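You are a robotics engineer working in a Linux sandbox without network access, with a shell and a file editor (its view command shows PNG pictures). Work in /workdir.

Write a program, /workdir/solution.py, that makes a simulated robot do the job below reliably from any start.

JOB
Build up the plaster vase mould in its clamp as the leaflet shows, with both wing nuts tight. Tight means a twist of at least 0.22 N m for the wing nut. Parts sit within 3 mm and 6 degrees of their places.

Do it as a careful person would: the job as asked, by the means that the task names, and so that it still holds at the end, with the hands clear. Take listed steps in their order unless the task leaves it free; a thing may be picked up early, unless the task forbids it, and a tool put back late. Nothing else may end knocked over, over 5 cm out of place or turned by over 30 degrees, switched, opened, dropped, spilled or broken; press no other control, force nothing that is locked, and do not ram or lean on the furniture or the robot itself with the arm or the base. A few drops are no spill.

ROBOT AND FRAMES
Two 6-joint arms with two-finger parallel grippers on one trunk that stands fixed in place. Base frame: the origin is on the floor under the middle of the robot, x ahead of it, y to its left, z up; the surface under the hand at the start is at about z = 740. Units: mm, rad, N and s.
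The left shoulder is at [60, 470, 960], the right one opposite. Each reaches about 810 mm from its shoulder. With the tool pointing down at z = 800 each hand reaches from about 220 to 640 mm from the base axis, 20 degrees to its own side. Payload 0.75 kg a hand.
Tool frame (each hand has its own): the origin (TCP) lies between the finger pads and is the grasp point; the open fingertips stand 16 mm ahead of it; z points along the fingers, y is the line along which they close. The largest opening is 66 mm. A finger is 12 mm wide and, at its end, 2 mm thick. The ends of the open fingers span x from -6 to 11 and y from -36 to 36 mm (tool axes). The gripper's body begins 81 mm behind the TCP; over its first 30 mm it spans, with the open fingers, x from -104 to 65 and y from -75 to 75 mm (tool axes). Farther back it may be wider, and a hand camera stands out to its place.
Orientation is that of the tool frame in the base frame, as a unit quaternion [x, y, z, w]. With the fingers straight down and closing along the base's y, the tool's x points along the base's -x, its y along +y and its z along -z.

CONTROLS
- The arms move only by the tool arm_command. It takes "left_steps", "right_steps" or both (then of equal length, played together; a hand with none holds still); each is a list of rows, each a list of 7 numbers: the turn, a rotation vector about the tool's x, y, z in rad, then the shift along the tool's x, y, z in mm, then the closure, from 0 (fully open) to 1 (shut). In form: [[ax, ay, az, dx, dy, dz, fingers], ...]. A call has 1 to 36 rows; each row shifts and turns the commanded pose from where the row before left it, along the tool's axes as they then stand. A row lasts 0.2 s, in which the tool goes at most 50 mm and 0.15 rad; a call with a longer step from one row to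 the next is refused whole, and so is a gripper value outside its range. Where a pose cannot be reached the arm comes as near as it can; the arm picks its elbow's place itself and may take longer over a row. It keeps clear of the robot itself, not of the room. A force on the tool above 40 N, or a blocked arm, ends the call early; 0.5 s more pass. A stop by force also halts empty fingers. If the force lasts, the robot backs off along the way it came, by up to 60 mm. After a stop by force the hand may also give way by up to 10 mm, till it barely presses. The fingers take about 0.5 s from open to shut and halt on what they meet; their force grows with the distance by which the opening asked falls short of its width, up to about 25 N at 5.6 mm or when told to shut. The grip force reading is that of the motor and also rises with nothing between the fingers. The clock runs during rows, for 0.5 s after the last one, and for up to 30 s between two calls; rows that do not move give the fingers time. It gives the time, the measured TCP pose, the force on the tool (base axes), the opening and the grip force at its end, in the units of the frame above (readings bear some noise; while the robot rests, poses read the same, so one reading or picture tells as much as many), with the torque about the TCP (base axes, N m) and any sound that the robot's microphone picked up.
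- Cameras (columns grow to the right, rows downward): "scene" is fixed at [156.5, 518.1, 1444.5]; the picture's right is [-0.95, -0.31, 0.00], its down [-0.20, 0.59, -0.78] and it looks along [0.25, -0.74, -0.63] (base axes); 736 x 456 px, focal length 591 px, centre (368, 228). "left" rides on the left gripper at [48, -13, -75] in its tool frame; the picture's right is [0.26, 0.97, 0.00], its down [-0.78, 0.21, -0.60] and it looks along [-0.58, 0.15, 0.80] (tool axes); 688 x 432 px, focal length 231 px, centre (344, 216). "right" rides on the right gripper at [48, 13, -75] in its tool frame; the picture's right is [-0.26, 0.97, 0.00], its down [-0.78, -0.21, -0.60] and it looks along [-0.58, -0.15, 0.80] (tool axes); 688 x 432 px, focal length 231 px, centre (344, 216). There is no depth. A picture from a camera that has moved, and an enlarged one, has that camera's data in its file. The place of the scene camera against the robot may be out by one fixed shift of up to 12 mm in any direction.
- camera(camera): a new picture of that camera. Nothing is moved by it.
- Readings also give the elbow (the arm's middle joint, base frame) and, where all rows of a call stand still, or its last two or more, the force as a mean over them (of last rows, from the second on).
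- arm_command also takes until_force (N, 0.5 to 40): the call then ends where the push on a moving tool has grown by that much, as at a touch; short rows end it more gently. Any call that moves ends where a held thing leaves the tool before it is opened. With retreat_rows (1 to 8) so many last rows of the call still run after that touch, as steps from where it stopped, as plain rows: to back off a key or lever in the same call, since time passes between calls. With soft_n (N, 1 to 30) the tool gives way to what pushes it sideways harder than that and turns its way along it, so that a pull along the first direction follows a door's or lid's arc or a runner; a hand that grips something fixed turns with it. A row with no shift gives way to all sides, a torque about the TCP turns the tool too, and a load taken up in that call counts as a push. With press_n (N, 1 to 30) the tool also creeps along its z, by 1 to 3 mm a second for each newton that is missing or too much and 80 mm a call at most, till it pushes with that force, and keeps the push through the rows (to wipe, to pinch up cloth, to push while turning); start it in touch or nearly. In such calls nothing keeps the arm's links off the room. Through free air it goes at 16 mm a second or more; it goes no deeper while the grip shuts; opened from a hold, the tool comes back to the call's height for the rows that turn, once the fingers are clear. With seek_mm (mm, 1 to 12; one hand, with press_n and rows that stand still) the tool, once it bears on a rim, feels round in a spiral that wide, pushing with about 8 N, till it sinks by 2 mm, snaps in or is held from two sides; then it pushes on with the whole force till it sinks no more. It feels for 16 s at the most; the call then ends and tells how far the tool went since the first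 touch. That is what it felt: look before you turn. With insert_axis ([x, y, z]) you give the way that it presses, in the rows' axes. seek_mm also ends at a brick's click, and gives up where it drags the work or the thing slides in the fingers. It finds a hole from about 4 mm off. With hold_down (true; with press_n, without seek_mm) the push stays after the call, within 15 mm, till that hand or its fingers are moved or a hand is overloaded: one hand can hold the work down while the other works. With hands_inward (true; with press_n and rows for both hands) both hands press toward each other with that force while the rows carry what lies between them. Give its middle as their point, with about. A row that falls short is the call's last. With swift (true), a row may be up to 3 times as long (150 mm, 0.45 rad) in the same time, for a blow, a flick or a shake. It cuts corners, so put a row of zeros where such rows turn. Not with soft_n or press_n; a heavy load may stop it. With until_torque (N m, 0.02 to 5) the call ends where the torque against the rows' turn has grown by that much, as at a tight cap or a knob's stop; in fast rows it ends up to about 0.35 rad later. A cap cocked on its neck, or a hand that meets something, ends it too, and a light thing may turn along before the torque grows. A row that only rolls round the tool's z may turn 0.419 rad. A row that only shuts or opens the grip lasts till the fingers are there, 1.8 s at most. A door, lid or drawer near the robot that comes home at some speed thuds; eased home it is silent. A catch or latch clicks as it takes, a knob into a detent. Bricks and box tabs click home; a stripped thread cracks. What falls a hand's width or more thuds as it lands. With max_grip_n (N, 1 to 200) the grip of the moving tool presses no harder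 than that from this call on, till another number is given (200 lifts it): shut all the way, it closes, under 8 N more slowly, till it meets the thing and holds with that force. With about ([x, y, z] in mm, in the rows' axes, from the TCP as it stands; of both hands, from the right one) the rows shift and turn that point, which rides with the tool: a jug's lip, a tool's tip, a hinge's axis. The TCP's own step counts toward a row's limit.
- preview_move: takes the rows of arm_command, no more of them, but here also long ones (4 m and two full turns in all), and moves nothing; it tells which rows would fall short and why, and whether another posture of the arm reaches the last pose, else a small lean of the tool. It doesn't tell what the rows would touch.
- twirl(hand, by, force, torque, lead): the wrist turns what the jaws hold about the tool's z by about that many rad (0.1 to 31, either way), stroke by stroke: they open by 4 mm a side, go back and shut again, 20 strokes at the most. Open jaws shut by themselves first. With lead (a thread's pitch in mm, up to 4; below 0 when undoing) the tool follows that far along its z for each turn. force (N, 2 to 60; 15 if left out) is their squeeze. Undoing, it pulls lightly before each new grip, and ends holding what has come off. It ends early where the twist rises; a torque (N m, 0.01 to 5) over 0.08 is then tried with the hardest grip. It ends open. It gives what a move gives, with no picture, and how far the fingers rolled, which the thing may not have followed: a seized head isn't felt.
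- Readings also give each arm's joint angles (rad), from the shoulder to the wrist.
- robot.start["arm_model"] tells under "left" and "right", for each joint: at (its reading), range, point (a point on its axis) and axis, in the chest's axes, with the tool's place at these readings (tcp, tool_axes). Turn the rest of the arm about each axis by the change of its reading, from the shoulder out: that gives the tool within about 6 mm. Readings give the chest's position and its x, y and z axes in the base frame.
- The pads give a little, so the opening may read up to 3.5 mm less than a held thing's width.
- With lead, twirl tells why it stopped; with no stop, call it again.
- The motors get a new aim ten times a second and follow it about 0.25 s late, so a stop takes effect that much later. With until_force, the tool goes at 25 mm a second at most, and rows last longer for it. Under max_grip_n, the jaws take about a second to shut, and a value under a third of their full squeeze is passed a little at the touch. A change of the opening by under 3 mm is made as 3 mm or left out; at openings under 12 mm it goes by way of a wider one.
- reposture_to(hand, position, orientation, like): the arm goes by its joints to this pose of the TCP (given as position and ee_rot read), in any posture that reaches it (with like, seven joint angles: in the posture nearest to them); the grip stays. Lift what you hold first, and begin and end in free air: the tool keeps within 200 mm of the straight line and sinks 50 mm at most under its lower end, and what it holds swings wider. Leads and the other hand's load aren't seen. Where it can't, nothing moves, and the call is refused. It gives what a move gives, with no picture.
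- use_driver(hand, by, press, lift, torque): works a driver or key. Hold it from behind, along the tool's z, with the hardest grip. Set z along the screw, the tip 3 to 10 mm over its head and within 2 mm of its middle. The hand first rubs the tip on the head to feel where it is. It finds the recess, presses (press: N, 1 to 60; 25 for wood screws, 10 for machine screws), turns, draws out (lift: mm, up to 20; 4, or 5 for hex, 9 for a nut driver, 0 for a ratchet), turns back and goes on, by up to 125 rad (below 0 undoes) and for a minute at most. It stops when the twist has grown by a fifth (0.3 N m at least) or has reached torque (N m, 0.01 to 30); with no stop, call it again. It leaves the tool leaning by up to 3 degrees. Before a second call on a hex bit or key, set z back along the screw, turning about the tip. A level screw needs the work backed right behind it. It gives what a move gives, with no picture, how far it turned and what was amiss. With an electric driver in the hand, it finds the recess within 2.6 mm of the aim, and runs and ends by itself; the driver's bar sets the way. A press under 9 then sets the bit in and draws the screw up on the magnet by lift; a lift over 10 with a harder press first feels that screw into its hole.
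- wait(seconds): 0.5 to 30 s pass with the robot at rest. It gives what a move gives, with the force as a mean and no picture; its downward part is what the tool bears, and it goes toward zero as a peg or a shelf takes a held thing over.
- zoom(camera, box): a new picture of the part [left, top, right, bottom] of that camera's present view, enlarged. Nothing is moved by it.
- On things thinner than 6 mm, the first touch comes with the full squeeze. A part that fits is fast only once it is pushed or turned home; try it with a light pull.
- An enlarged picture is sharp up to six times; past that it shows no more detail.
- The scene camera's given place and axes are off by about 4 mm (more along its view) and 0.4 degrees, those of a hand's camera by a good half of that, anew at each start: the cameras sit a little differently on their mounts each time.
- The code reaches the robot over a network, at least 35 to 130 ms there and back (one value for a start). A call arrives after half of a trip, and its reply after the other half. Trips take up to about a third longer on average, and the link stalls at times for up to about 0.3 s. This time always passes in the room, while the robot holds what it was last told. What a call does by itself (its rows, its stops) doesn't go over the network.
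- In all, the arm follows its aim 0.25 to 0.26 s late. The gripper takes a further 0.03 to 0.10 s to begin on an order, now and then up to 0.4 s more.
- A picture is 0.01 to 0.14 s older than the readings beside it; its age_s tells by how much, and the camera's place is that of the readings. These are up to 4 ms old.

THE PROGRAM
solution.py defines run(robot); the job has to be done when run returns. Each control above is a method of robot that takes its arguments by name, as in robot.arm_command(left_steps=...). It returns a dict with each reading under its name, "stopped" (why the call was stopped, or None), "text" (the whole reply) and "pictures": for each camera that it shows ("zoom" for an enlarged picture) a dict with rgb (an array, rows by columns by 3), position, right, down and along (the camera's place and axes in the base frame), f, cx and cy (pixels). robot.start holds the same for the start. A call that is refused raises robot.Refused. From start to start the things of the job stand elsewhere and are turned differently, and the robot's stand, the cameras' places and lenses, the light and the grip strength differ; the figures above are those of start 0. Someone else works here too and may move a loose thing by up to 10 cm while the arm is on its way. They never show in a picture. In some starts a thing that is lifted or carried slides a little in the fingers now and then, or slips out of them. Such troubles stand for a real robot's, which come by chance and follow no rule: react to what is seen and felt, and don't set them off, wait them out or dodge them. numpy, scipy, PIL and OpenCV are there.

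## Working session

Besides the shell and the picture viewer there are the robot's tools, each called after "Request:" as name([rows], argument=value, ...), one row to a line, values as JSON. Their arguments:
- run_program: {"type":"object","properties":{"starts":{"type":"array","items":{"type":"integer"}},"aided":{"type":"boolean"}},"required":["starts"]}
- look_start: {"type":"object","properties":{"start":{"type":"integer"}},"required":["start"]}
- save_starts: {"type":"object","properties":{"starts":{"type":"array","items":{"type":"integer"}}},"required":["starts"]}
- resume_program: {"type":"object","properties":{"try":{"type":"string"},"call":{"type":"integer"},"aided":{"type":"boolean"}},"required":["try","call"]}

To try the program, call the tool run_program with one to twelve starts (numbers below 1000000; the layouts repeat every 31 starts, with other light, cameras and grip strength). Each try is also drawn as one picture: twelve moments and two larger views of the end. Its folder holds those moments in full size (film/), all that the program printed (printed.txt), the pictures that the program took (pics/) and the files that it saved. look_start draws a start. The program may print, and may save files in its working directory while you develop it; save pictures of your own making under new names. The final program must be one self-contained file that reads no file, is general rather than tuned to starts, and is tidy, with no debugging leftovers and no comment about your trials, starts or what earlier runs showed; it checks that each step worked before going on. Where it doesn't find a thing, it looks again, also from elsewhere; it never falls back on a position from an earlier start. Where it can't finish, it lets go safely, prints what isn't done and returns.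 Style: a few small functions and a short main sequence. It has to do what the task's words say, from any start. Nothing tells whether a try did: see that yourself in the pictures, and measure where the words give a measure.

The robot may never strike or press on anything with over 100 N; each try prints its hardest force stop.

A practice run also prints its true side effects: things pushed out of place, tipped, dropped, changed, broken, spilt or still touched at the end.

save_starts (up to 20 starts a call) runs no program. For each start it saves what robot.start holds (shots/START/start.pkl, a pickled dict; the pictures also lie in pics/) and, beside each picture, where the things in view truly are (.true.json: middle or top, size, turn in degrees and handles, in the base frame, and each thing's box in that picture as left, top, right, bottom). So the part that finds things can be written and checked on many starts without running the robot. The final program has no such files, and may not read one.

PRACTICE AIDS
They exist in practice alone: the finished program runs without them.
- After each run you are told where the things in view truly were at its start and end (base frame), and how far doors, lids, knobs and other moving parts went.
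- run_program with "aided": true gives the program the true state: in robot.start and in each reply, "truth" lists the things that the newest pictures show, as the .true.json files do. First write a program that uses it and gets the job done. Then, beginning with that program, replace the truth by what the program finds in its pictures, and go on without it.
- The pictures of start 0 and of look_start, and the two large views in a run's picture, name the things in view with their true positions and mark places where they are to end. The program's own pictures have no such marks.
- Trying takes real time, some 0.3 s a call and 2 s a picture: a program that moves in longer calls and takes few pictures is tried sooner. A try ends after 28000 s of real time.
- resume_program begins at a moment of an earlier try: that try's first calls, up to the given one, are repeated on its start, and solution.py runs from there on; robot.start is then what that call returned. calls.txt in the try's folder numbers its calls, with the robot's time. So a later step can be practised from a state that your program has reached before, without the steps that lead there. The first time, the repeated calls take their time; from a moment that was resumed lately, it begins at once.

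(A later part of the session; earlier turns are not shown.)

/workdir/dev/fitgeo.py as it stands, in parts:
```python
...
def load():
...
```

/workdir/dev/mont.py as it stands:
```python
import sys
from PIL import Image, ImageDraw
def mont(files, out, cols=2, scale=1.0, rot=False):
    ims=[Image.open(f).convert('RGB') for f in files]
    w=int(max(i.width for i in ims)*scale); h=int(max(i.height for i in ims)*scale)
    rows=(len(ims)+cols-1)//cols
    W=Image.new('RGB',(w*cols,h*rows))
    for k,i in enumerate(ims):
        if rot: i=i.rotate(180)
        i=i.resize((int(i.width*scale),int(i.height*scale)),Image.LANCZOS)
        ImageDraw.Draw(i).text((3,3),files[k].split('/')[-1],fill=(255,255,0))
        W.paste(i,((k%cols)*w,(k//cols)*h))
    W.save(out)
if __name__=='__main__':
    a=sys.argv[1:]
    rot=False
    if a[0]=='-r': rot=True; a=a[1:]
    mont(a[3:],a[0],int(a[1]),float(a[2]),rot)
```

```bash
cd /workdir; python3 -c "
import pickle
g=pickle.load(open('dev/geo.pkl','rb'))
print({k:round(float(v),1) for k,v in g[1].items()})
h=pickle.load(open('dev/hand.pkl','rb')); print(h)
"; python3 dev/mont.py -r /tmp/a.png 3 0.7 runs/007_start0/pics/0{13,16,18,20,23,26}_right.png runs/007_start8/pics/0{13,16}_right.png runs/007_start13/pics/013_right.png; ls runs/007_start8/pics | grep png | tr '\n' ' '; ls runs/00[2-5]_start0/pics | grep png | tr '\n' ' '
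```

```text
{'f_h': 17.3, 'f_ri': 44.7, 'f_rh': 24.4, 'f_rc': 2.0, 'f_rcz': 2.0, 'f_br': 18.0, 'f_bc': 1.9, 'h_sh': 44.4, 'h_ux': 41.1, 'h_uy': 37.2, 'h_kz': 61.5, 'h_tx': 39.2, 'h_ty': 35.2, 'h_nr': 12.2, 'h_kx': 33.0, 'h_kw': 2.6, 'h_gw': 3.3, 'h_gd': 2.7, 'h_br': 18.5, 'b_y': 41.5, 'b_x': 45.6, 'b_w': 3.1, 'b_lw': 5.7, 'c_z': 4.4, 'c_ri': 19.0, 'c_rs': 14.5, 'c_rb': 11.0, 'c_r': 27.0, 'r_hx': 82.0, 'r_hr': 5.0, 'r_cr': 13.9, 'k_x': 104.1, 'k_y': 61.7, 'k_h': 17.5, 'k_ox': 66.9, 'k_oy': 51.0, 'k_fh': 25.6, 'k_ix': 58.8, 'k_iy': 43.0, 'k_rx': 82.0, 'k_rr': 3.8, 'k_top': 161.2, 'k_n0': 132.0, 'k_n1': 138.6, 'k_nr': 7.4, 'k_sx': 92.2, 'k_sy': 49.1, 'k_sr': 3.8, 'k_n2': 24.1, 'n_r': 8.4, 'n_h': 11.0, 'n_hr': 4.4, 'n_t': 1.8, 'n_x1': 7.6, 'n_z1': 3.0, 'n_x2': 17.3, 'n_z2': 8.3, 'n_x3': 19.1, 'n_z3': 18.1, 'n_x4': 17.6, 'n_z4': 20.6, 'n_x5': 12.3, 'n_z5': 20.3, 'n_x6': 7.2, 'n_z6': 11.6}
[{'st': 0, 'side': 'right', 'q': np.float64(0.7642276422764228), 'tot': 1599, 'Tc': array([[-9.94699107e-01,  3.45497554e-02,  9.68504004e-02,
         3.79322517e+02],
       [ 8.18678210e-02,  8.35996557e-01,  5.42593233e-01,
        -1.82000196e+02],
       [-6.22201378e-02,  5.47645936e-01, -8.34393542e-01,
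         1.05652795e+03],
       [ 0.00000000e+00,  0.00000000e+00,  0.00000000e+00,
         1.00000000e+00]]), 'Tr': array([[-9.94485571e-01,  8.19912246e-02,  6.53902749e-02,
         3.78900000e+02],
       [ 1.04811469e-01,  7.98480290e-01,  5.92826941e-01,
        -1.84900000e+02],
       [-3.60623885e-03,  5.96411490e-01, -8.02670748e-01,
         1.05340000e+03],
       [ 0.00000000e+00,  0.00000000e+00,  0.00000000e+00,
         1.00000000e+00]]), 'r': {'stopped': None, 'text': 'taken', 'taken': ''}, 'cp': array([ 384.91531067, -134.69673797,  976.18804728]), 'cR': array([[ 0.15872577, -0.98732271,  0.        ],
       [-0.98732271, -0.15872577,  0.        ],
       [ 0.        ,  0.        , -1.        ]]), 'H': array([[ 4.45436167e+02,  8.02750444e+00,  3.01943964e+00,
         2.55916926e+03, -1.35029918e+05, -2.80020875e+04],
       [ 8.02750444e+00,  2.64201660e+02,  3.07346380e+01,
         7.60602267e+04, -2.16490658e+03,  1.93494498e+04],
       [ 3.01943964e+00,  3.07346380e+01,  5.49634751e+01,
         1.51674021e+04, -8.64280120e+02, -3.94262671e+02],
       [ 2.55916926e+03,  7.60602267e+04,  1.51674021e+04,
         2.38451332e+07, -1.01322281e+06,  4.86776188e+06],
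       [-1.35029918e+05, -2.16490658e+03, -8.64280120e+02,
        -1.01322281e+06,  4.22906465e+07,  8.01478419e+06],
       [-2.80020875e+04,  1.93494498e+04, -3.94262671e+02,
         4.86776188e+06,  8.01478419e+06,  7.28096273e+06]]), 'start': {'stopped': None, 'text': 'clock: 0.0\nleft_position: [287.0, 42.2, 1062.9]\nleft_ee_rot: [0.001, 1.0, 0.007, -0.004]\nleft_force: [0.7, -0.2, -0.2]\nleft_ft_torque: [0.02, 0.02, 0.01]\nleft_gripper_width: 65.9\nleft_finger_force: 0.2\nleft_joint angles: [1.082, 0.496, 0.0, 0.85, 0.0, 1.812, 1.08]\nleft_elbow: [150.9, 298.0, 1196.1]\nright_position: [374.4, -251.7, 1054.2]\nright_ee_rot: [-0.002, 1.0, -0.002, -0.005]\nright_force: [-0.2, -1.0, -0.8]\nright_ft_torque: [0.0, -0.05, 0.01]\nright_gripper_width: 65.9\nright_finger_force: 0.0\nright_joint angles: [0.606, 0.086, 0.0, 1.485, 0.002, 1.583, 0.602]\nright_elbow: [130.2, -422.0, 1254.0]\nchest position: [0.2, 0.2, 960.1]\nchest axes: [[1.0, 0.0, 0.0], [0.0, 1.0, 0.0], [0.0, 0.0, 1.0]]', 'clock': 0.0, 'left_position': [287.0, 42.2, 1062.9], 'left_ee_rot': [0.001, 1.0, 0.007, -0.004], 'left_force': [0.7, -0.2, -0.2], 'left_ft_torque': [0.02, 0.02, 0.01], 'left_gripper_width': 65.9, 'left_finger_force': 0.2, 'left_joint angles': [1.082, 0.496, 0.0, 0.85, 0.0, 1.812, 1.08], 'left_elbow': [150.9, 298.0, 1196.1], 'right_position': [374.4, -251.7, 1054.2], 'right_ee_rot': [-0.002, 1.0, -0.002, -0.005], 'right_force': [-0.2, -1.0, -0.8], 'right_ft_torque': [0.0, -0.05, 0.01], 'right_gripper_width': 65.9, 'right_finger_force': 0.0, 'right_joint angles': [0.606, 0.086, 0.0, 1.485, 0.002, 1.583, 0.602], 'right_elbow': [130.2, -422.0, 1254.0], 'chest position': [0.2, 0.2, 960.1], 'chest axes': [[1.0, 0.0, 0.0], [0.0, 1.0, 0.0], [0.0, 0.0, 1.0]], 'truth': [{'name': 'plaster foot piece',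 'centre': [536.0, -338.0, 754.0], 'size': [112.0, 80.0, 29.0], 'yaw': -92.0, 'tilt': 0, 'foot_top_z': [740.0, 769.0]}, {'name': 'plaster mould half', 'centre': [522.0, 110.0, 780.0], 'size': [88.0, 44.0, 80.0], 'yaw': -50.0, 'tilt': 0, 'foot_top_z': [740.0, 820.0]}, {'name': 'plaster mould half', 'centre': [486.0, 21.0, 780.0], 'size': [88.0, 44.0, 80.0], 'yaw': 177.0, 'tilt': 0, 'foot_top_z': [740.0, 820.0]}, {'name': 'mould band', 'centre': [322.0, -350.0, 748.0], 'size': [91.0, 122.0, 16.0], 'yaw': 98.0, 'tilt': 0, 'foot_top_z': [740.0, 756.0]}, {'name': 'plaster pouring collar', 'centre': [341.0, 78.0, 754.0], 'size': [54.0, 54.0, 29.0], 'yaw': 76.0, 'tilt': 0, 'foot_top_z': [740.0, 769.0]}, {'name': 'clamp bar', 'centre': [258.0, -137.0, 747.0], 'size': [200.0, 46.0, 14.0], 'yaw': -95.0, 'tilt': 0, 'foot_top_z': [740.0, 754.0]}, {'name': 'wing nut', 'centre': [332.0, 0.0, 748.0], 'size': [39.0, 17.0, 21.0], 'yaw': 118.0, 'tilt': 90, 'foot_top_z': [740.0, 757.0]}, {'name': 'wing nut', 'centre': [550.0, -73.0, 748.0], 'size': [39.0, 17.0, 21.0], 'yaw': -128.0, 'tilt': 90, 'foot_top_z': [740.0, 757.0]}, {'name': 'firing rod', 'centre': [355.0, 211.0, 763.0], 'size': [140.0, 5.0, 5.0], 'yaw': 0.0, 'tilt': 15, 'foot_top_z': [760.0, 766.0]}, {'name': 'drilled post', 'centre': [495.0, 250.0, 838.0], 'size': [30.0, 30.0, 178.0], 'yaw': -90.0, 'tilt': 0, 'foot_top_z': [749.0, 927.0]}, {'name': 'firing rod', 'centre': [355.0, 251.0, 763.0], 'size': [140.0, 5.0, 5.0], 'yaw': 0.0, 'tilt': 15, 'foot_top_z': [760.0, 766.0]}, {'name': 'mould leaflet', 'centre': [695.0, -187.0, 873.0], 'size': [420.0, 193.0, 265.0], 'yaw': -91.0, 'tilt': 0, 'foot_top_z': [740.0, 1005.0]}, {'name': 'firing rod', 'centre': [355.0, 291.0, 763.0], 'size': [140.0, 5.0, 5.0], 'yaw': 0.0, 'tilt': 15, 'foot_top_z':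 [760.0, 766.0]}, {'name': 'rod rest', 'centre': [400.0, 250.0, 753.0], 'size': [120.0, 260.0, 27.0], 'yaw': -90.0, 'tilt': 0, 'foot_top_z': [740.0, 767.0]}], 'arm_model': {'left': {'at': [1.0828, 0.49498, 0.0, 0.85067, 0.00017, 1.8113, 1.08106], 'range': [[-3.05433, 3.05433], [-1.81514, 1.22173], [0.0, 0.0], [0.03491, 3.10669], [-3.05433, 3.05433], [-1.8326, 2.19911], [-3.05433, 3.05433]], 'point': [[60.0, 470.0, -48.0], [60.0, 470.0, 0.0], [60.0, 470.0, 0.0], [151.4, 297.8, 235.7], [242.8, 125.6, 280.4], [288.4, 39.5, 302.7], [287.7, 40.9, 198.0]], 'axis': [[0.0, 0.0, -1.0], [0.8833, 0.4688, 0.0], [0.0, 0.0, 0.0], [0.8833, 0.4688, 0.0], [-0.4569, 0.861, -0.2233], [0.8833, 0.4687, -0.0002], [0.0074, -0.0134, 0.9999]], 'slides': [False, False, False, False, False, False, False], 'tcp': [287.1, 42.2, 103.0], 'tool_axes': [[-1.0, 0.001, 0.0066], [0.0011, 0.9999, 0.0134], [-0.0066, 0.0134, -0.9999]]}, 'right': {'at': [0.60598, 0.08517, 0.0, 1.48475, 0.00262, 1.58301, 0.60249], 'range': [[-3.05433, 3.05433], [-1.81514, 1.22173], [0.0, 0.0], [0.03491, 3.10669], [-3.05433, 3.05433], [-1.8326, 2.19911], [-3.05433, 3.05433]], 'point': [[60.0, -470.0, -48.1], [60.0, -470.0, 0.0], [60.0, -470.0, 0.0], [129.7, -421.7, 293.8], [294.1, -307.8, 294.0], [376.3, -250.8, 294.1], [375.2, -251.3, 189.4]], 'axis': [[0.0, 0.0, 1.0], [-0.5695, 0.822, 0.0], [0.0, 0.0, 0.0], [-0.5695, 0.822, 0.0], [0.822, 0.5695, 0.0008], [-0.5695, 0.822, 0.0026], [-0.0108, -0.0043, -0.9999]], 'slides': [False, False, False, False, False, False, False], 'tcp': [374.3, -251.7, 94.4], 'tool_axes': [[-0.9999, -0.0027, 0.01], [-0.0027, 1.0, -0.0043], [-0.01, -0.0043, -0.9999]]}}}}, {'st': 0, 'side': 'right', 'q': np.float64(0.7344434706397897), 'tot': 1141, 'Tc': array([[ 9.25477177e-01,  2.77269241e-01,  2.58096421e-01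,
         2.83510648e+02],
       [ 3.78533880e-01, -7.02627517e-01, -6.02516949e-01,
        -1.73164697e+02],
       [ 1.42862299e-02,  6.55313925e-01, -7.55221532e-01,
         1.04961462e+03],
       [ 0.00000000e+00,  0.00000000e+00,  0.00000000e+00,
         1.00000000e+00]]), 'Tr': array([[ 9.37054396e-01,  2.84763545e-01,  2.02086076e-01,
         2.84100000e+02],
       [ 3.48940324e-01, -7.42056421e-01, -5.72357334e-01,
        -1.73800000e+02],
       [-1.30272331e-02,  6.06845937e-01, -7.94712715e-01,
         1.05270000e+03],
       [ 0.00000000e+00,  0.00000000e+00,  0.00000000e+00,
         1.00000000e+00]]), 'r': {'stopped': None, 'text': 'taken', 'taken': ''}, 'cp': array([ 298.93277566, -222.08987963,  985.98537244]), 'cR': array([[-0.57367508,  0.81908296,  0.        ],
       [ 0.81908296,  0.57367508,  0.        ],
       [ 0.        ,  0.        , -1.        ]]), 'H': array([[ 2.67993812e+02,  4.79554597e+00,  8.03487738e+01,
         3.26973022e+03, -9.40088354e+04,  7.72813548e+03],
       [ 4.79554597e+00,  1.79484707e+02, -2.60016005e+01,
         5.67081777e+04,  1.01680936e+02,  2.54919767e+04],
       [ 8.03487738e+01, -2.60016005e+01,  6.96701047e+01,
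        -8.20558483e+03, -3.57412132e+04, -3.37141115e+03],
       [ 3.26973022e+03,  5.67081777e+04, -8.20558483e+03,
         1.87487553e+07, -8.01361206e+05,  7.47331107e+06],
       [-9.40088354e+04,  1.01680936e+02, -3.57412132e+04,
        -8.01361206e+05,  3.47647666e+07, -1.63457566e+06],
       [ 7.72813548e+03,  2.54919767e+04, -3.37141115e+03,
         7.47331107e+06, -1.63457566e+06,  7.19015686e+06]]), 'start': {'stopped': None, 'text': 'clock: 0.0\nleft_position: [287.0, 42.2, 1062.9]\nleft_ee_rot: [0.001, 1.0, 0.007, -0.004]\nleft_force: [0.7, -0.2, -0.2]\nleft_ft_torque: [0.02, 0.02, 0.01]\nleft_gripper_width: 65.9\nleft_finger_force: 0.2\nleft_joint angles: [1.082, 0.496, 0.0, 0.85, 0.0, 1.812, 1.08]\nleft_elbow: [150.9, 298.0, 1196.1]\nright_position: [374.4, -251.7, 1054.2]\nright_ee_rot: [-0.002, 1.0, -0.002, -0.005]\nright_force: [-0.2, -1.0, -0.8]\nright_ft_torque: [0.0, -0.05, 0.01]\nright_gripper_width: 65.9\nright_finger_force: 0.0\nright_joint angles: [0.606, 0.086, 0.0, 1.485, 0.002, 1.583, 0.602]\nright_elbow: [130.2, -422.0, 1254.0]\nchest position: [0.2, 0.2, 960.1]\nchest axes: [[1.0, 0.0, 0.0], [0.0, 1.0, 0.0], [0.0, 0.0, 1.0]]', 'clock': 0.0, 'left_position': [287.0, 42.2, 1062.9], 'left_ee_rot': [0.001, 1.0, 0.007, -0.004], 'left_force': [0.7, -0.2, -0.2], 'left_ft_torque': [0.02, 0.02, 0.01], 'left_gripper_width': 65.9, 'left_finger_force': 0.2, 'left_joint angles': [1.082, 0.496, 0.0, 0.85, 0.0, 1.812, 1.08], 'left_elbow': [150.9, 298.0, 1196.1], 'right_position': [374.4, -251.7, 1054.2], 'right_ee_rot': [-0.002, 1.0, -0.002, -0.005], 'right_force': [-0.2, -1.0, -0.8], 'right_ft_torque': [0.0, -0.05, 0.01], 'right_gripper_width': 65.9, 'right_finger_force': 0.0, 'right_joint angles': [0.606, 0.086, 0.0, 1.485, 0.002, 1.583, 0.602], 'right_elbow':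 [130.2, -422.0, 1254.0], 'chest position': [0.2, 0.2, 960.1], 'chest axes': [[1.0, 0.0, 0.0], [0.0, 1.0, 0.0], [0.0, 0.0, 1.0]], 'truth': [{'name': 'plaster foot piece', 'centre': [536.0, -338.0, 754.0], 'size': [112.0, 80.0, 29.0], 'yaw': -92.0, 'tilt': 0, 'foot_top_z': [740.0, 769.0]}, {'name': 'plaster mould half', 'centre': [522.0, 110.0, 780.0], 'size': [88.0, 44.0, 80.0], 'yaw': -50.0, 'tilt': 0, 'foot_top_z': [740.0, 820.0]}, {'name': 'plaster mould half', 'centre': [486.0, 21.0, 780.0], 'size': [88.0, 44.0, 80.0], 'yaw': 177.0, 'tilt': 0, 'foot_top_z': [740.0, 820.0]}, {'name': 'mould band', 'centre': [322.0, -350.0, 748.0], 'size': [91.0, 122.0, 16.0], 'yaw': 98.0, 'tilt': 0, 'foot_top_z': [740.0, 756.0]}, {'name': 'plaster pouring collar', 'centre': [341.0, 78.0, 754.0], 'size': [54.0, 54.0, 29.0], 'yaw': 76.0, 'tilt': 0, 'foot_top_z': [740.0, 769.0]}, {'name': 'clamp bar', 'centre': [258.0, -137.0, 747.0], 'size': [200.0, 46.0, 14.0], 'yaw': -95.0, 'tilt': 0, 'foot_top_z': [740.0, 754.0]}, {'name': 'wing nut', 'centre': [332.0, 0.0, 748.0], 'size': [39.0, 17.0, 21.0], 'yaw': 118.0, 'tilt': 90, 'foot_top_z': [740.0, 757.0]}, {'name': 'wing nut', 'centre': [550.0, -73.0, 748.0], 'size': [39.0, 17.0, 21.0], 'yaw': -128.0, 'tilt': 90, 'foot_top_z': [740.0, 757.0]}, {'name': 'firing rod', 'centre': [355.0, 211.0, 763.0], 'size': [140.0, 5.0, 5.0], 'yaw': 0.0, 'tilt': 15, 'foot_top_z': [760.0, 766.0]}, {'name': 'drilled post', 'centre': [495.0, 250.0, 838.0], 'size': [30.0, 30.0, 178.0], 'yaw': -90.0, 'tilt': 0, 'foot_top_z': [749.0, 927.0]}, {'name': 'firing rod', 'centre': [355.0, 251.0, 763.0], 'size': [140.0, 5.0, 5.0], 'yaw': 0.0, 'tilt': 15, 'foot_top_z': [760.0, 766.0]}, {'name': 'mould leaflet', 'centre': [695.0, -187.0, 873.0], 'size': [420.0, 193.0, 265.0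], 'yaw': -91.0, 'tilt': 0, 'foot_top_z': [740.0, 1005.0]}, {'name': 'firing rod', 'centre': [355.0, 291.0, 763.0], 'size': [140.0, 5.0, 5.0], 'yaw': 0.0, 'tilt': 15, 'foot_top_z': [760.0, 766.0]}, {'name': 'rod rest', 'centre': [400.0, 250.0, 753.0], 'size': [120.0, 260.0, 27.0], 'yaw': -90.0, 'tilt': 0, 'foot_top_z': [740.0, 767.0]}], 'arm_model': {'left': {'at': [1.0828, 0.49498, 0.0, 0.85067, 0.00017, 1.8113, 1.08106], 'range': [[-3.05433, 3.05433], [-1.81514, 1.22173], [0.0, 0.0], [0.03491, 3.10669], [-3.05433, 3.05433], [-1.8326, 2.19911], [-3.05433, 3.05433]], 'point': [[60.0, 470.0, -48.0], [60.0, 470.0, 0.0], [60.0, 470.0, 0.0], [151.4, 297.8, 235.7], [242.8, 125.6, 280.4], [288.4, 39.5, 302.7], [287.7, 40.9, 198.0]], 'axis': [[0.0, 0.0, -1.0], [0.8833, 0.4688, 0.0], [0.0, 0.0, 0.0], [0.8833, 0.4688, 0.0], [-0.4569, 0.861, -0.2233], [0.8833, 0.4687, -0.0002], [0.0074, -0.0134, 0.9999]], 'slides': [False, False, False, False, False, False, False], 'tcp': [287.1, 42.2, 103.0], 'tool_axes': [[-1.0, 0.001, 0.0066], [0.0011, 0.9999, 0.0134], [-0.0066, 0.0134, -0.9999]]}, 'right': {'at': [0.60598, 0.08517, 0.0, 1.48475, 0.00262, 1.58301, 0.60249], 'range': [[-3.05433, 3.05433], [-1.81514, 1.22173], [0.0, 0.0], [0.03491, 3.10669], [-3.05433, 3.05433], [-1.8326, 2.19911], [-3.05433, 3.05433]], 'point': [[60.0, -470.0, -48.1], [60.0, -470.0, 0.0], [60.0, -470.0, 0.0], [129.7, -421.7, 293.8], [294.1, -307.8, 294.0], [376.3, -250.8, 294.1], [375.2, -251.3, 189.4]], 'axis': [[0.0, 0.0, 1.0], [-0.5695, 0.822, 0.0], [0.0, 0.0, 0.0], [-0.5695, 0.822, 0.0], [0.822, 0.5695, 0.0008], [-0.5695, 0.822, 0.0026], [-0.0108, -0.0043, -0.9999]], 'slides': [False, False, False, False, False, False, False], 'tcp': [374.3, -251.7, 94.4], 'tool_axes': [[-0.9999, -0.0027, 0.01], [-0.0027, 1.0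, -0.0043], [-0.01, -0.0043, -0.9999]]}}}}, {'st': 0, 'side': 'right', 'q': np.float64(0.6982429335370511), 'tot': 1309, 'Tc': array([[ 3.58738180e-01,  7.23473921e-01,  5.89824045e-01,
         4.32247472e+02],
       [ 9.32512998e-01, -2.49642150e-01, -2.60956521e-01,
        -1.17642172e+02],
< truncated lines 60-2972 >
...e, False, False, False, False, False], 'tcp': [323.1, -145.1, 102.9], 'tool_axes': [[-1.0, -0.0017, 0.0067], [-0.0018, 1.0, -0.0077], [-0.0067, -0.0077, -0.9999]]}}}}, {'st': 13, 'side': 'left', 'q': np.float64(0.8481141692150866), 'tot': 981, 'Tc': array([[-9.60959864e-01,  1.04600945e-01,  2.56153824e-01,
         4.01439150e+02],
       [ 2.31767151e-01,  8.09980904e-01,  5.38715995e-01,
         1.63389098e+01],
       [-1.51129504e-01,  5.77052491e-01, -8.02602202e-01,
         1.08705766e+03],
       [ 0.00000000e+00,  0.00000000e+00,  0.00000000e+00,
         1.00000000e+00]]), 'Tr': array([[-9.61019748e-01,  1.50270360e-01,  2.32077279e-01,
         4.05100000e+02],
       [ 2.56214985e-01,  7.99481899e-01,  5.43307072e-01,
         2.10000000e+01],
       [-1.03898634e-01,  5.81590502e-01, -8.06819411e-01,
         1.08370000e+03],
       [ 0.00000000e+00,  0.00000000e+00,  0.00000000e+00,
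         1.00000000e+00]]), 'r': {'stopped': None, 'text': 'taken', 'taken': ''}, 'cp': array([471.70554549, -41.34971246, 989.79516225]), 'cR': array([[-0.35645764, -0.93431149,  0.        ],
       [-0.93431149,  0.35645764,  0.        ],
       [ 0.        ,  0.        , -1.        ]]), 'H': array([[ 2.80957036e+02, -2.35768054e+01,  5.96550869e+00,
        -6.95394196e+03, -9.30673927e+04, -1.25172643e+04],
       [-2.35768054e+01,  2.50442674e+02,  2.62426897e+01,
         7.74766309e+04,  7.32353092e+03,  1.38809379e+04],
       [ 5.96550869e+00,  2.62426897e+01,  3.02372122e+01,
         9.74356763e+03, -1.90609523e+03, -3.69588965e+02],
       [-6.95394196e+03,  7.74766309e+04,  9.74356763e+03,
         2.46402052e+07,  2.46645389e+06,  3.78439719e+06],
       [-9.30673927e+04,  7.32353092e+03, -1.90609523e+03,
         2.46645389e+06,  3.15562947e+07,  3.79733326e+06],
       [-1.25172643e+04,  1.38809379e+04, -3.69588965e+02,
         3.78439719e+06,  3.79733326e+06,  5.15790800e+06]]), 'start': {'stopped': None, 'text': 'clock: 0.0\nleft_position: [331.7, 125.1, 1025.1]\nleft_ee_rot: [0.001, 1.0, 0.005, -0.004]\nleft_force: [-0.5, 0.4, -0.1]\nleft_ft_torque: [-0.04, -0.02, 0.0]\nleft_gripper_width: 66.0\nleft_finger_force: 0.0\nleft_joint angles: [0.904, 0.286, 0.0, 1.306, 0.0, 1.564, 0.902]\nleft_elbow: [148.1, 359.0, 1231.1]\nright_position: [322.8, -145.1, 1062.7]\nright_ee_rot: [-0.001, 1.0, -0.003, -0.003]\nright_force: [0.6, 0.2, 0.4]\nright_ft_torque: [-0.02, 0.01, 0.0]\nright_gripper_width: 66.0\nright_finger_force: 0.1\nright_joint angles: [0.89, 0.211, 0.0, 1.288, 0.002, 1.655, 0.887]\nright_elbow: [136.2, -376.0, 1240.9]\nchest position: [0.2, 0.1, 959.9]\nchest axes: [[1.0, -0.0004, 0.0], [0.0004, 1.0, 0.0], [0.0, 0.0, 1.0]]', 'clock': 0.0, 'left_position':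 [331.7, 125.1, 1025.1], 'left_ee_rot': [0.001, 1.0, 0.005, -0.004], 'left_force': [-0.5, 0.4, -0.1], 'left_ft_torque': [-0.04, -0.02, 0.0], 'left_gripper_width': 66.0, 'left_finger_force': 0.0, 'left_joint angles': [0.904, 0.286, 0.0, 1.306, 0.0, 1.564, 0.902], 'left_elbow': [148.1, 359.0, 1231.1], 'right_position': [322.8, -145.1, 1062.7], 'right_ee_rot': [-0.001, 1.0, -0.003, -0.003], 'right_force': [0.6, 0.2, 0.4], 'right_ft_torque': [-0.02, 0.01, 0.0], 'right_gripper_width': 66.0, 'right_finger_force': 0.1, 'right_joint angles': [0.89, 0.211, 0.0, 1.288, 0.002, 1.655, 0.887], 'right_elbow': [136.2, -376.0, 1240.9], 'chest position': [0.2, 0.1, 959.9], 'chest axes': [[1.0, -0.0004, 0.0], [0.0004, 1.0, 0.0], [0.0, 0.0, 1.0]], 'truth': [{'name': 'plaster foot piece', 'centre': [508.0, -225.0, 754.0], 'size': [112.0, 80.0, 29.0], 'yaw': 72.0, 'tilt': 0, 'foot_top_z': [740.0, 769.0]}, {'name': 'plaster mould half', 'centre': [580.0, 16.0, 780.0], 'size': [88.0, 44.0, 80.0], 'yaw': -96.0, 'tilt': 0, 'foot_top_z': [740.0, 820.0]}, {'name': 'plaster mould half', 'centre': [414.0, 200.0, 780.0], 'size': [88.0, 44.0, 80.0], 'yaw': -82.0, 'tilt': 0, 'foot_top_z': [740.0, 820.0]}, {'name': 'mould band', 'centre': [345.0, -203.0, 748.0], 'size': [91.0, 122.0, 16.0], 'yaw': -97.0, 'tilt': 0, 'foot_top_z': [740.0, 756.0]}, {'name': 'plaster pouring collar', 'centre': [295.0, 161.0, 754.0], 'size': [54.0, 54.0, 29.0], 'yaw': 57.0, 'tilt': 0, 'foot_top_z': [740.0, 769.0]}, {'name': 'clamp bar', 'centre': [296.0, -16.0, 747.0], 'size': [200.0, 46.0, 14.0], 'yaw': -104.0, 'tilt': 0, 'foot_top_z': [740.0, 754.0]}, {'name': 'wing nut', 'centre': [587.0, -118.0, 748.0], 'size': [39.0, 17.0, 21.0], 'yaw': 173.0, 'tilt': 90, 'foot_top_z': [740.0, 757.0]}, {'name': 'wing nut', 'centre': [362.0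, -296.0, 748.0], 'size': [39.0, 17.0, 21.0], 'yaw': 153.0, 'tilt': 90, 'foot_top_z': [740.0, 757.0]}, {'name': 'firing rod', 'centre': [355.0, 310.0, 763.0], 'size': [140.0, 5.0, 5.0], 'yaw': 0.0, 'tilt': 15, 'foot_top_z': [760.0, 766.0]}, {'name': 'drilled post', 'centre': [495.0, 350.0, 838.0], 'size': [30.0, 30.0, 178.0], 'yaw': -90.0, 'tilt': 0, 'foot_top_z': [749.0, 927.0]}, {'name': 'firing rod', 'centre': [355.0, 350.0, 763.0], 'size': [140.0, 5.0, 5.0], 'yaw': 0.0, 'tilt': 15, 'foot_top_z': [760.0, 766.0]}, {'name': 'rod rest', 'centre': [400.0, 350.0, 753.0], 'size': [120.0, 260.0, 27.0], 'yaw': -90.0, 'tilt': 0, 'foot_top_z': [740.0, 767.0]}, {'name': 'firing rod', 'centre': [355.0, 390.0, 763.0], 'size': [140.0, 5.0, 5.0], 'yaw': 0.0, 'tilt': 15, 'foot_top_z': [760.0, 766.0]}], 'arm_model': {'left': {'at': [0.90373, 0.28536, 0.0, 1.30603, -0.00017, 1.56329, 0.90234], 'range': [[-3.05433, 3.05433], [-1.81514, 1.22173], [0.0, 0.0], [0.03491, 3.10669], [-3.05433, 3.05433], [-1.8326, 2.19911], [-3.05433, 3.05433]], 'point': [[60.0, 470.0, -48.0], [60.0, 470.0, 0.0], [60.0, 470.0, 0.0], [147.6, 358.7, 271.1], [271.3, 201.7, 266.9], [333.2, 123.1, 264.9], [332.3, 124.2, 160.1]], 'axis': [[0.0, 0.0, -1.0], [0.7856, 0.6187, 0.0], [0.0, 0.0, 0.0], [0.7856, 0.6187, 0.0], [-0.6186, 0.7855, 0.0207], [0.7856, 0.6187, 0.0001], [0.008, -0.0105, 0.9999]], 'slides': [False, False, False, False, False, False, False], 'tcp': [331.7, 125.2, 65.1], 'tool_axes': [[-1.0, 0.0005, 0.0073], [0.0006, 0.9999, 0.0104], [-0.0072, 0.0105, -0.9999]]}, 'right': {'at': [0.88977, 0.21084, 0.0, 1.28735, 0.00087, 1.65422, 0.88733], 'range': [[-3.05433, 3.05433], [-1.81514, 1.22173], [0.0, 0.0], [0.03491, 3.10669], [-3.05433, 3.05433], [-1.8326, 2.19911], [-3.05433, 3.05433]], 'point': [[60.0, -470.0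, -48.1], [60.0, -470.0, 0.0], [60.0, -470.0, 0.0], [136.2, -376.0, 280.9], [261.8, -221.0, 295.4], [324.6, -143.5, 302.7], [323.8, -144.3, 197.9]], 'axis': [[0.0, 0.0, 1.0], [-0.7769, 0.6296, 0.0], [0.0, 0.0, 0.0], [-0.7769, 0.6296, 0.0], [0.6279, 0.7749, 0.0726], [-0.777, 0.6295, 0.0009], [-0.0075, -0.0077, -0.9999]], 'slides': [False, False, False, False, False, False, False], 'tcp': [323.1, -145.1, 102.9], 'tool_axes': [[-1.0, -0.0017, 0.0067], [-0.0018, 1.0, -0.0077], [-0.0067, -0.0077, -0.9999]]}}}}, {'st': 13, 'side': 'left', 'q': np.float64(0.8296232876712328), 'tot': 1168, 'Tc': array([[-7.78518549e-01,  5.27832906e-01,  3.39560439e-01,
         4.26120718e+02],
       [ 6.20660845e-01,  7.27830197e-01,  2.91621879e-01,
         4.72597576e+01],
       [-9.32147176e-02,  4.37784911e-01, -8.94234526e-01,
         1.11320247e+03],
       [ 0.00000000e+00,  0.00000000e+00,  0.00000000e+00,
         1.00000000e+00]]), 'Tr': array([[-7.59050349e-01,  5.80956880e-01,  2.93822517e-01,
         4.29000000e+02],
       [ 6.50167453e-01,  6.99699392e-01,  2.96146997e-01,
         5.37000000e+01],
       [-3.35388011e-02,  4.15824318e-01, -9.08826323e-01,
         1.10570000e+03],
       [ 0.00000000e+00,  0.00000000e+00,  0.00000000e+00,
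         1.00000000e+00]]), 'r': {'stopped': None, 'text': 'taken', 'taken': ''}, 'cp': array([ 507.63381735,  -20.34413219, 1000.79447625]), 'cR': array([[-0.78600275, -0.54422036, -0.29329828],
       [-0.50987856,  0.83894231, -0.19026206],
       [ 0.34960482,  0.        , -0.93689726]]), 'H': array([[ 2.76546052e+02,  1.88165106e+01, -1.74692687e+01,
         5.37895702e+03, -1.00473891e+05,  7.57866037e+03],
       [ 1.88165106e+01,  2.55810081e+02, -1.93426374e+01,
         9.30145763e+04, -2.57302990e+03,  8.43527614e+03],
       [-1.74692687e+01, -1.93426374e+01,  3.21758519e+01,
        -9.40052710e+03,  5.67455708e+03, -2.80592712e+03],
       [ 5.37895702e+03,  9.30145763e+04, -9.40052710e+03,
         3.49781274e+07,  5.44496919e+04,  3.48483855e+06],
       [-1.00473891e+05, -2.57302990e+03,  5.67455708e+03,
         5.44496919e+04,  3.71800882e+07, -2.48308273e+06],
       [ 7.57866037e+03,  8.43527614e+03, -2.80592712e+03,
         3.48483855e+06, -2.48308273e+06,  5.67894897e+06]]), 'start': {'stopped': None, 'text': 'clock: 0.0\nleft_position: [331.7, 125.1, 1025.1]\nleft_ee_rot: [0.001, 1.0, 0.005, -0.004]\nleft_force: [-0.5, 0.4, -0.1]\nleft_ft_torque: [-0.04, -0.02, 0.0]\nleft_gripper_width: 66.0\nleft_finger_force: 0.0\nleft_joint angles: [0.904, 0.286, 0.0, 1.306, 0.0, 1.564, 0.902]\nleft_elbow: [148.1, 359.0, 1231.1]\nright_position: [322.8, -145.1, 1062.7]\nright_ee_rot: [-0.001, 1.0, -0.003, -0.003]\nright_force: [0.6, 0.2, 0.4]\nright_ft_torque: [-0.02, 0.01, 0.0]\nright_gripper_width: 66.0\nright_finger_force: 0.1\nright_joint angles: [0.89, 0.211, 0.0, 1.288, 0.002, 1.655, 0.887]\nright_elbow: [136.2, -376.0, 1240.9]\nchest position: [0.2, 0.1, 959.9]\nchest axes: [[1.0, -0.0004, 0.0], [0.0004, 1.0, 0.0], [0.0, 0.0, 1.0]]', 'clock': 0.0, 'left_position':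 [331.7, 125.1, 1025.1], 'left_ee_rot': [0.001, 1.0, 0.005, -0.004], 'left_force': [-0.5, 0.4, -0.1], 'left_ft_torque': [-0.04, -0.02, 0.0], 'left_gripper_width': 66.0, 'left_finger_force': 0.0, 'left_joint angles': [0.904, 0.286, 0.0, 1.306, 0.0, 1.564, 0.902], 'left_elbow': [148.1, 359.0, 1231.1], 'right_position': [322.8, -145.1, 1062.7], 'right_ee_rot': [-0.001, 1.0, -0.003, -0.003], 'right_force': [0.6, 0.2, 0.4], 'right_ft_torque': [-0.02, 0.01, 0.0], 'right_gripper_width': 66.0, 'right_finger_force': 0.1, 'right_joint angles': [0.89, 0.211, 0.0, 1.288, 0.002, 1.655, 0.887], 'right_elbow': [136.2, -376.0, 1240.9], 'chest position': [0.2, 0.1, 959.9], 'chest axes': [[1.0, -0.0004, 0.0], [0.0004, 1.0, 0.0], [0.0, 0.0, 1.0]], 'truth': [{'name': 'plaster foot piece', 'centre': [508.0, -225.0, 754.0], 'size': [112.0, 80.0, 29.0], 'yaw': 72.0, 'tilt': 0, 'foot_top_z': [740.0, 769.0]}, {'name': 'plaster mould half', 'centre': [580.0, 16.0, 780.0], 'size': [88.0, 44.0, 80.0], 'yaw': -96.0, 'tilt': 0, 'foot_top_z': [740.0, 820.0]}, {'name': 'plaster mould half', 'centre': [414.0, 200.0, 780.0], 'size': [88.0, 44.0, 80.0], 'yaw': -82.0, 'tilt': 0, 'foot_top_z': [740.0, 820.0]}, {'name': 'mould band', 'centre': [345.0, -203.0, 748.0], 'size': [91.0, 122.0, 16.0], 'yaw': -97.0, 'tilt': 0, 'foot_top_z': [740.0, 756.0]}, {'name': 'plaster pouring collar', 'centre': [295.0, 161.0, 754.0], 'size': [54.0, 54.0, 29.0], 'yaw': 57.0, 'tilt': 0, 'foot_top_z': [740.0, 769.0]}, {'name': 'clamp bar', 'centre': [296.0, -16.0, 747.0], 'size': [200.0, 46.0, 14.0], 'yaw': -104.0, 'tilt': 0, 'foot_top_z': [740.0, 754.0]}, {'name': 'wing nut', 'centre': [587.0, -118.0, 748.0], 'size': [39.0, 17.0, 21.0], 'yaw': 173.0, 'tilt': 90, 'foot_top_z': [740.0, 757.0]}, {'name': 'wing nut', 'centre': [362.0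, -296.0, 748.0], 'size': [39.0, 17.0, 21.0], 'yaw': 153.0, 'tilt': 90, 'foot_top_z': [740.0, 757.0]}, {'name': 'firing rod', 'centre': [355.0, 310.0, 763.0], 'size': [140.0, 5.0, 5.0], 'yaw': 0.0, 'tilt': 15, 'foot_top_z': [760.0, 766.0]}, {'name': 'drilled post', 'centre': [495.0, 350.0, 838.0], 'size': [30.0, 30.0, 178.0], 'yaw': -90.0, 'tilt': 0, 'foot_top_z': [749.0, 927.0]}, {'name': 'firing rod', 'centre': [355.0, 350.0, 763.0], 'size': [140.0, 5.0, 5.0], 'yaw': 0.0, 'tilt': 15, 'foot_top_z': [760.0, 766.0]}, {'name': 'rod rest', 'centre': [400.0, 350.0, 753.0], 'size': [120.0, 260.0, 27.0], 'yaw': -90.0, 'tilt': 0, 'foot_top_z': [740.0, 767.0]}, {'name': 'firing rod', 'centre': [355.0, 390.0, 763.0], 'size': [140.0, 5.0, 5.0], 'yaw': 0.0, 'tilt': 15, 'foot_top_z': [760.0, 766.0]}], 'arm_model': {'left': {'at': [0.90373, 0.28536, 0.0, 1.30603, -0.00017, 1.56329, 0.90234], 'range': [[-3.05433, 3.05433], [-1.81514, 1.22173], [0.0, 0.0], [0.03491, 3.10669], [-3.05433, 3.05433], [-1.8326, 2.19911], [-3.05433, 3.05433]], 'point': [[60.0, 470.0, -48.0], [60.0, 470.0, 0.0], [60.0, 470.0, 0.0], [147.6, 358.7, 271.1], [271.3, 201.7, 266.9], [333.2, 123.1, 264.9], [332.3, 124.2, 160.1]], 'axis': [[0.0, 0.0, -1.0], [0.7856, 0.6187, 0.0], [0.0, 0.0, 0.0], [0.7856, 0.6187, 0.0], [-0.6186, 0.7855, 0.0207], [0.7856, 0.6187, 0.0001], [0.008, -0.0105, 0.9999]], 'slides': [False, False, False, False, False, False, False], 'tcp': [331.7, 125.2, 65.1], 'tool_axes': [[-1.0, 0.0005, 0.0073], [0.0006, 0.9999, 0.0104], [-0.0072, 0.0105, -0.9999]]}, 'right': {'at': [0.88977, 0.21084, 0.0, 1.28735, 0.00087, 1.65422, 0.88733], 'range': [[-3.05433, 3.05433], [-1.81514, 1.22173], [0.0, 0.0], [0.03491, 3.10669], [-3.05433, 3.05433], [-1.8326, 2.19911], [-3.05433, 3.05433]], 'point': [[60.0, -470.0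, -48.1], [60.0, -470.0, 0.0], [60.0, -470.0, 0.0], [136.2, -376.0, 280.9], [261.8, -221.0, 295.4], [324.6, -143.5, 302.7], [323.8, -144.3, 197.9]], 'axis': [[0.0, 0.0, 1.0], [-0.7769, 0.6296, 0.0], [0.0, 0.0, 0.0], [-0.7769, 0.6296, 0.0], [0.6279, 0.7749, 0.0726], [-0.777, 0.6295, 0.0009], [-0.0075, -0.0077, -0.9999]], 'slides': [False, False, False, False, False, False, False], 'tcp': [323.1, -145.1, 102.9], 'tool_axes': [[-1.0, -0.0017, 0.0067], [-0.0018, 1.0, -0.0077], [-0.0067, -0.0077, -0.9999]]}}}}]
000_left.png 000_right.png 000_scene.png 003_scene.png 004_zoom.png 005_zoom.png 006_zoom.png 007_zoom.png 008_zoom.png 009_zoom.png 010_zoom.png 013_right.png 015_right.png 018_right.png 020_right.png 022_right.png 025_right.png 027_right.png 030_right.png 032_right.png 034_right.png 037_right.png 040_right.png 042_right.png 044_right.png 048_left.png 051_left.png 053_left.png 055_left.png 058_left.png 060_left.png 062_left.png 065_left.png 067_left.png 069_left.png 071_left.png 074_left.png 076_left.png 079_left.png 000_left.png 000_right.png 000_scene.png 001_zoom.png 002_zoom.png 003_zoom.png 004_zoom.png 005_zoom.png 006_zoom.png 007_zoom.png 008_zoom.png 009_zoom.png 000_left.png 000_right.png 000_scene.png 003_right.png 004_scene.png 006_right.png 008_right.png 010_right.png 011_scene.png 000_left.png 000_right.png 000_scene.png 004_right.png 005_zoom.png 006_zoom.png 007_zoom.png 008_zoom.png 010_right.png 011_zoom.png 012_zoom.png 013_zoom.png 014_zoom.png 015_zoom.png 016_zoom.png 000_left.png 000_right.png 000_scene.png 003_scene.png 004_zoom.png 005_zoom.png 006_zoom.png 007_zoom.png 008_zoom.png 009_zoom.png 010_zoom.png 011_zoom.png Traceback (most recent call last):
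  File "/workdir/dev/mont.py", line 18, in <module>
    mont(a[3:],a[0],int(a[1]),float(a[2]),rot)
    ~~~~^^^^^^^^^^^^^^^^^^^^^^^^^^^^^^^^^^^^^^
  File "/workdir/dev/mont.py", line 4, in mont
    ims=[Image.open(f).convert('RGB') for f in files]
         ~~~~~~~~~~^^^
    fp = builtins.open(filename, "rb")
FileNotFoundError: [Errno 2] No such file or directory: 'runs/007_start8/pics/016_right.png'
```

```bash
cd /workdir; python3 dev/mont.py -r /tmp/a.png 3 0.7 runs/007_start0/pics/0{13,16,18,20,23,26}_right.png runs/007_start8/pics/0{13,15}_right.png runs/007_start13/pics/013_right.png
```

```text
Traceback (most recent call last):
  File "/workdir/dev/mont.py", line 18, in <module>
    mont(a[3:],a[0],int(a[1]),float(a[2]),rot)
    ~~~~^^^^^^^^^^^^^^^^^^^^^^^^^^^^^^^^^^^^^^
  File "/workdir/dev/mont.py", line 4, in mont
    ims=[Image.open(f).convert('RGB') for f in files]
         ~~~~~~~~~~^^^
FileNotFoundError: [Errno 2] No such file or directory: 'runs/007_start13/pics/013_right.png'
```

View /tmp/a.png

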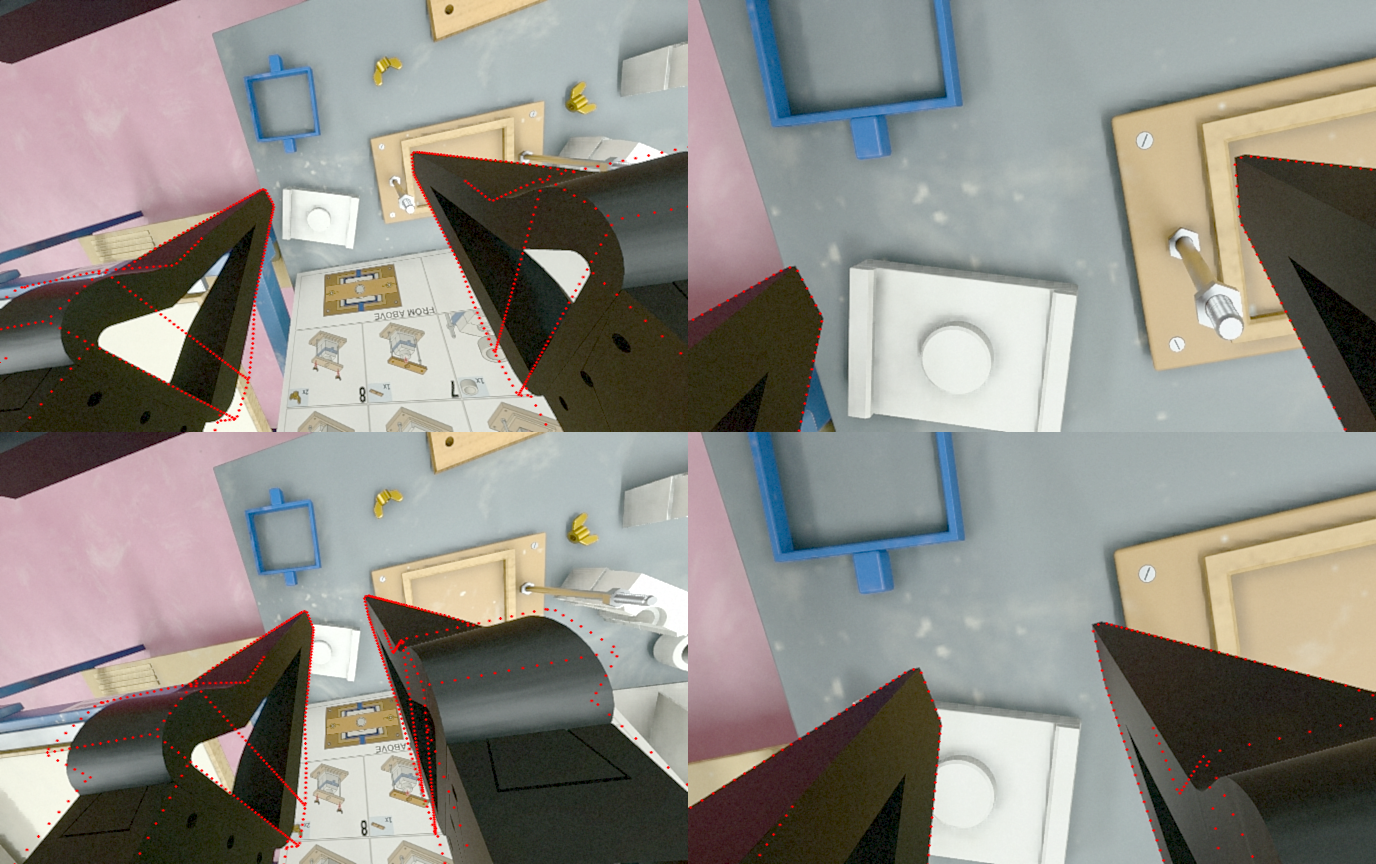

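```bash
cd /workdir; python3 dev/mont.py -r /tmp/a.png 3 0.7 $(ls runs/007_start0/pics/*_right.png | sed -n 2,3p) $(ls runs/007_start2/pics/*_left.png | sed -n 2,3p) $(ls runs/007_start8/pics/*_right.png | sed -n 2,3p) $(ls runs/007_start13/pics/*_left.png | sed -n 2,4p); python3 dev/mont.py /tmp/b.png 4 0.5 $(for i in 1 2 3 5 6 7 9 10 11 12 14 15 16 17 18 19; do ls shots/$i/pics/*scene.png; done); ls runs/005_start0/pics/*.png
```

```text
runs/005_start0/pics/000_left.png
runs/005_start0/pics/000_right.png
runs/005_start0/pics/000_scene.png
runs/005_start0/pics/003_scene.png
runs/005_start0/pics/004_zoom.png
runs/005_start0/pics/005_zoom.png
runs/005_start0/pics/006_zoom.png
runs/005_start0/pics/007_zoom.png
runs/005_start0/pics/008_zoom.png
runs/005_start0/pics/009_zoom.png
runs/005_start0/pics/010_zoom.png
runs/005_start0/pics/011_zoom.png
```

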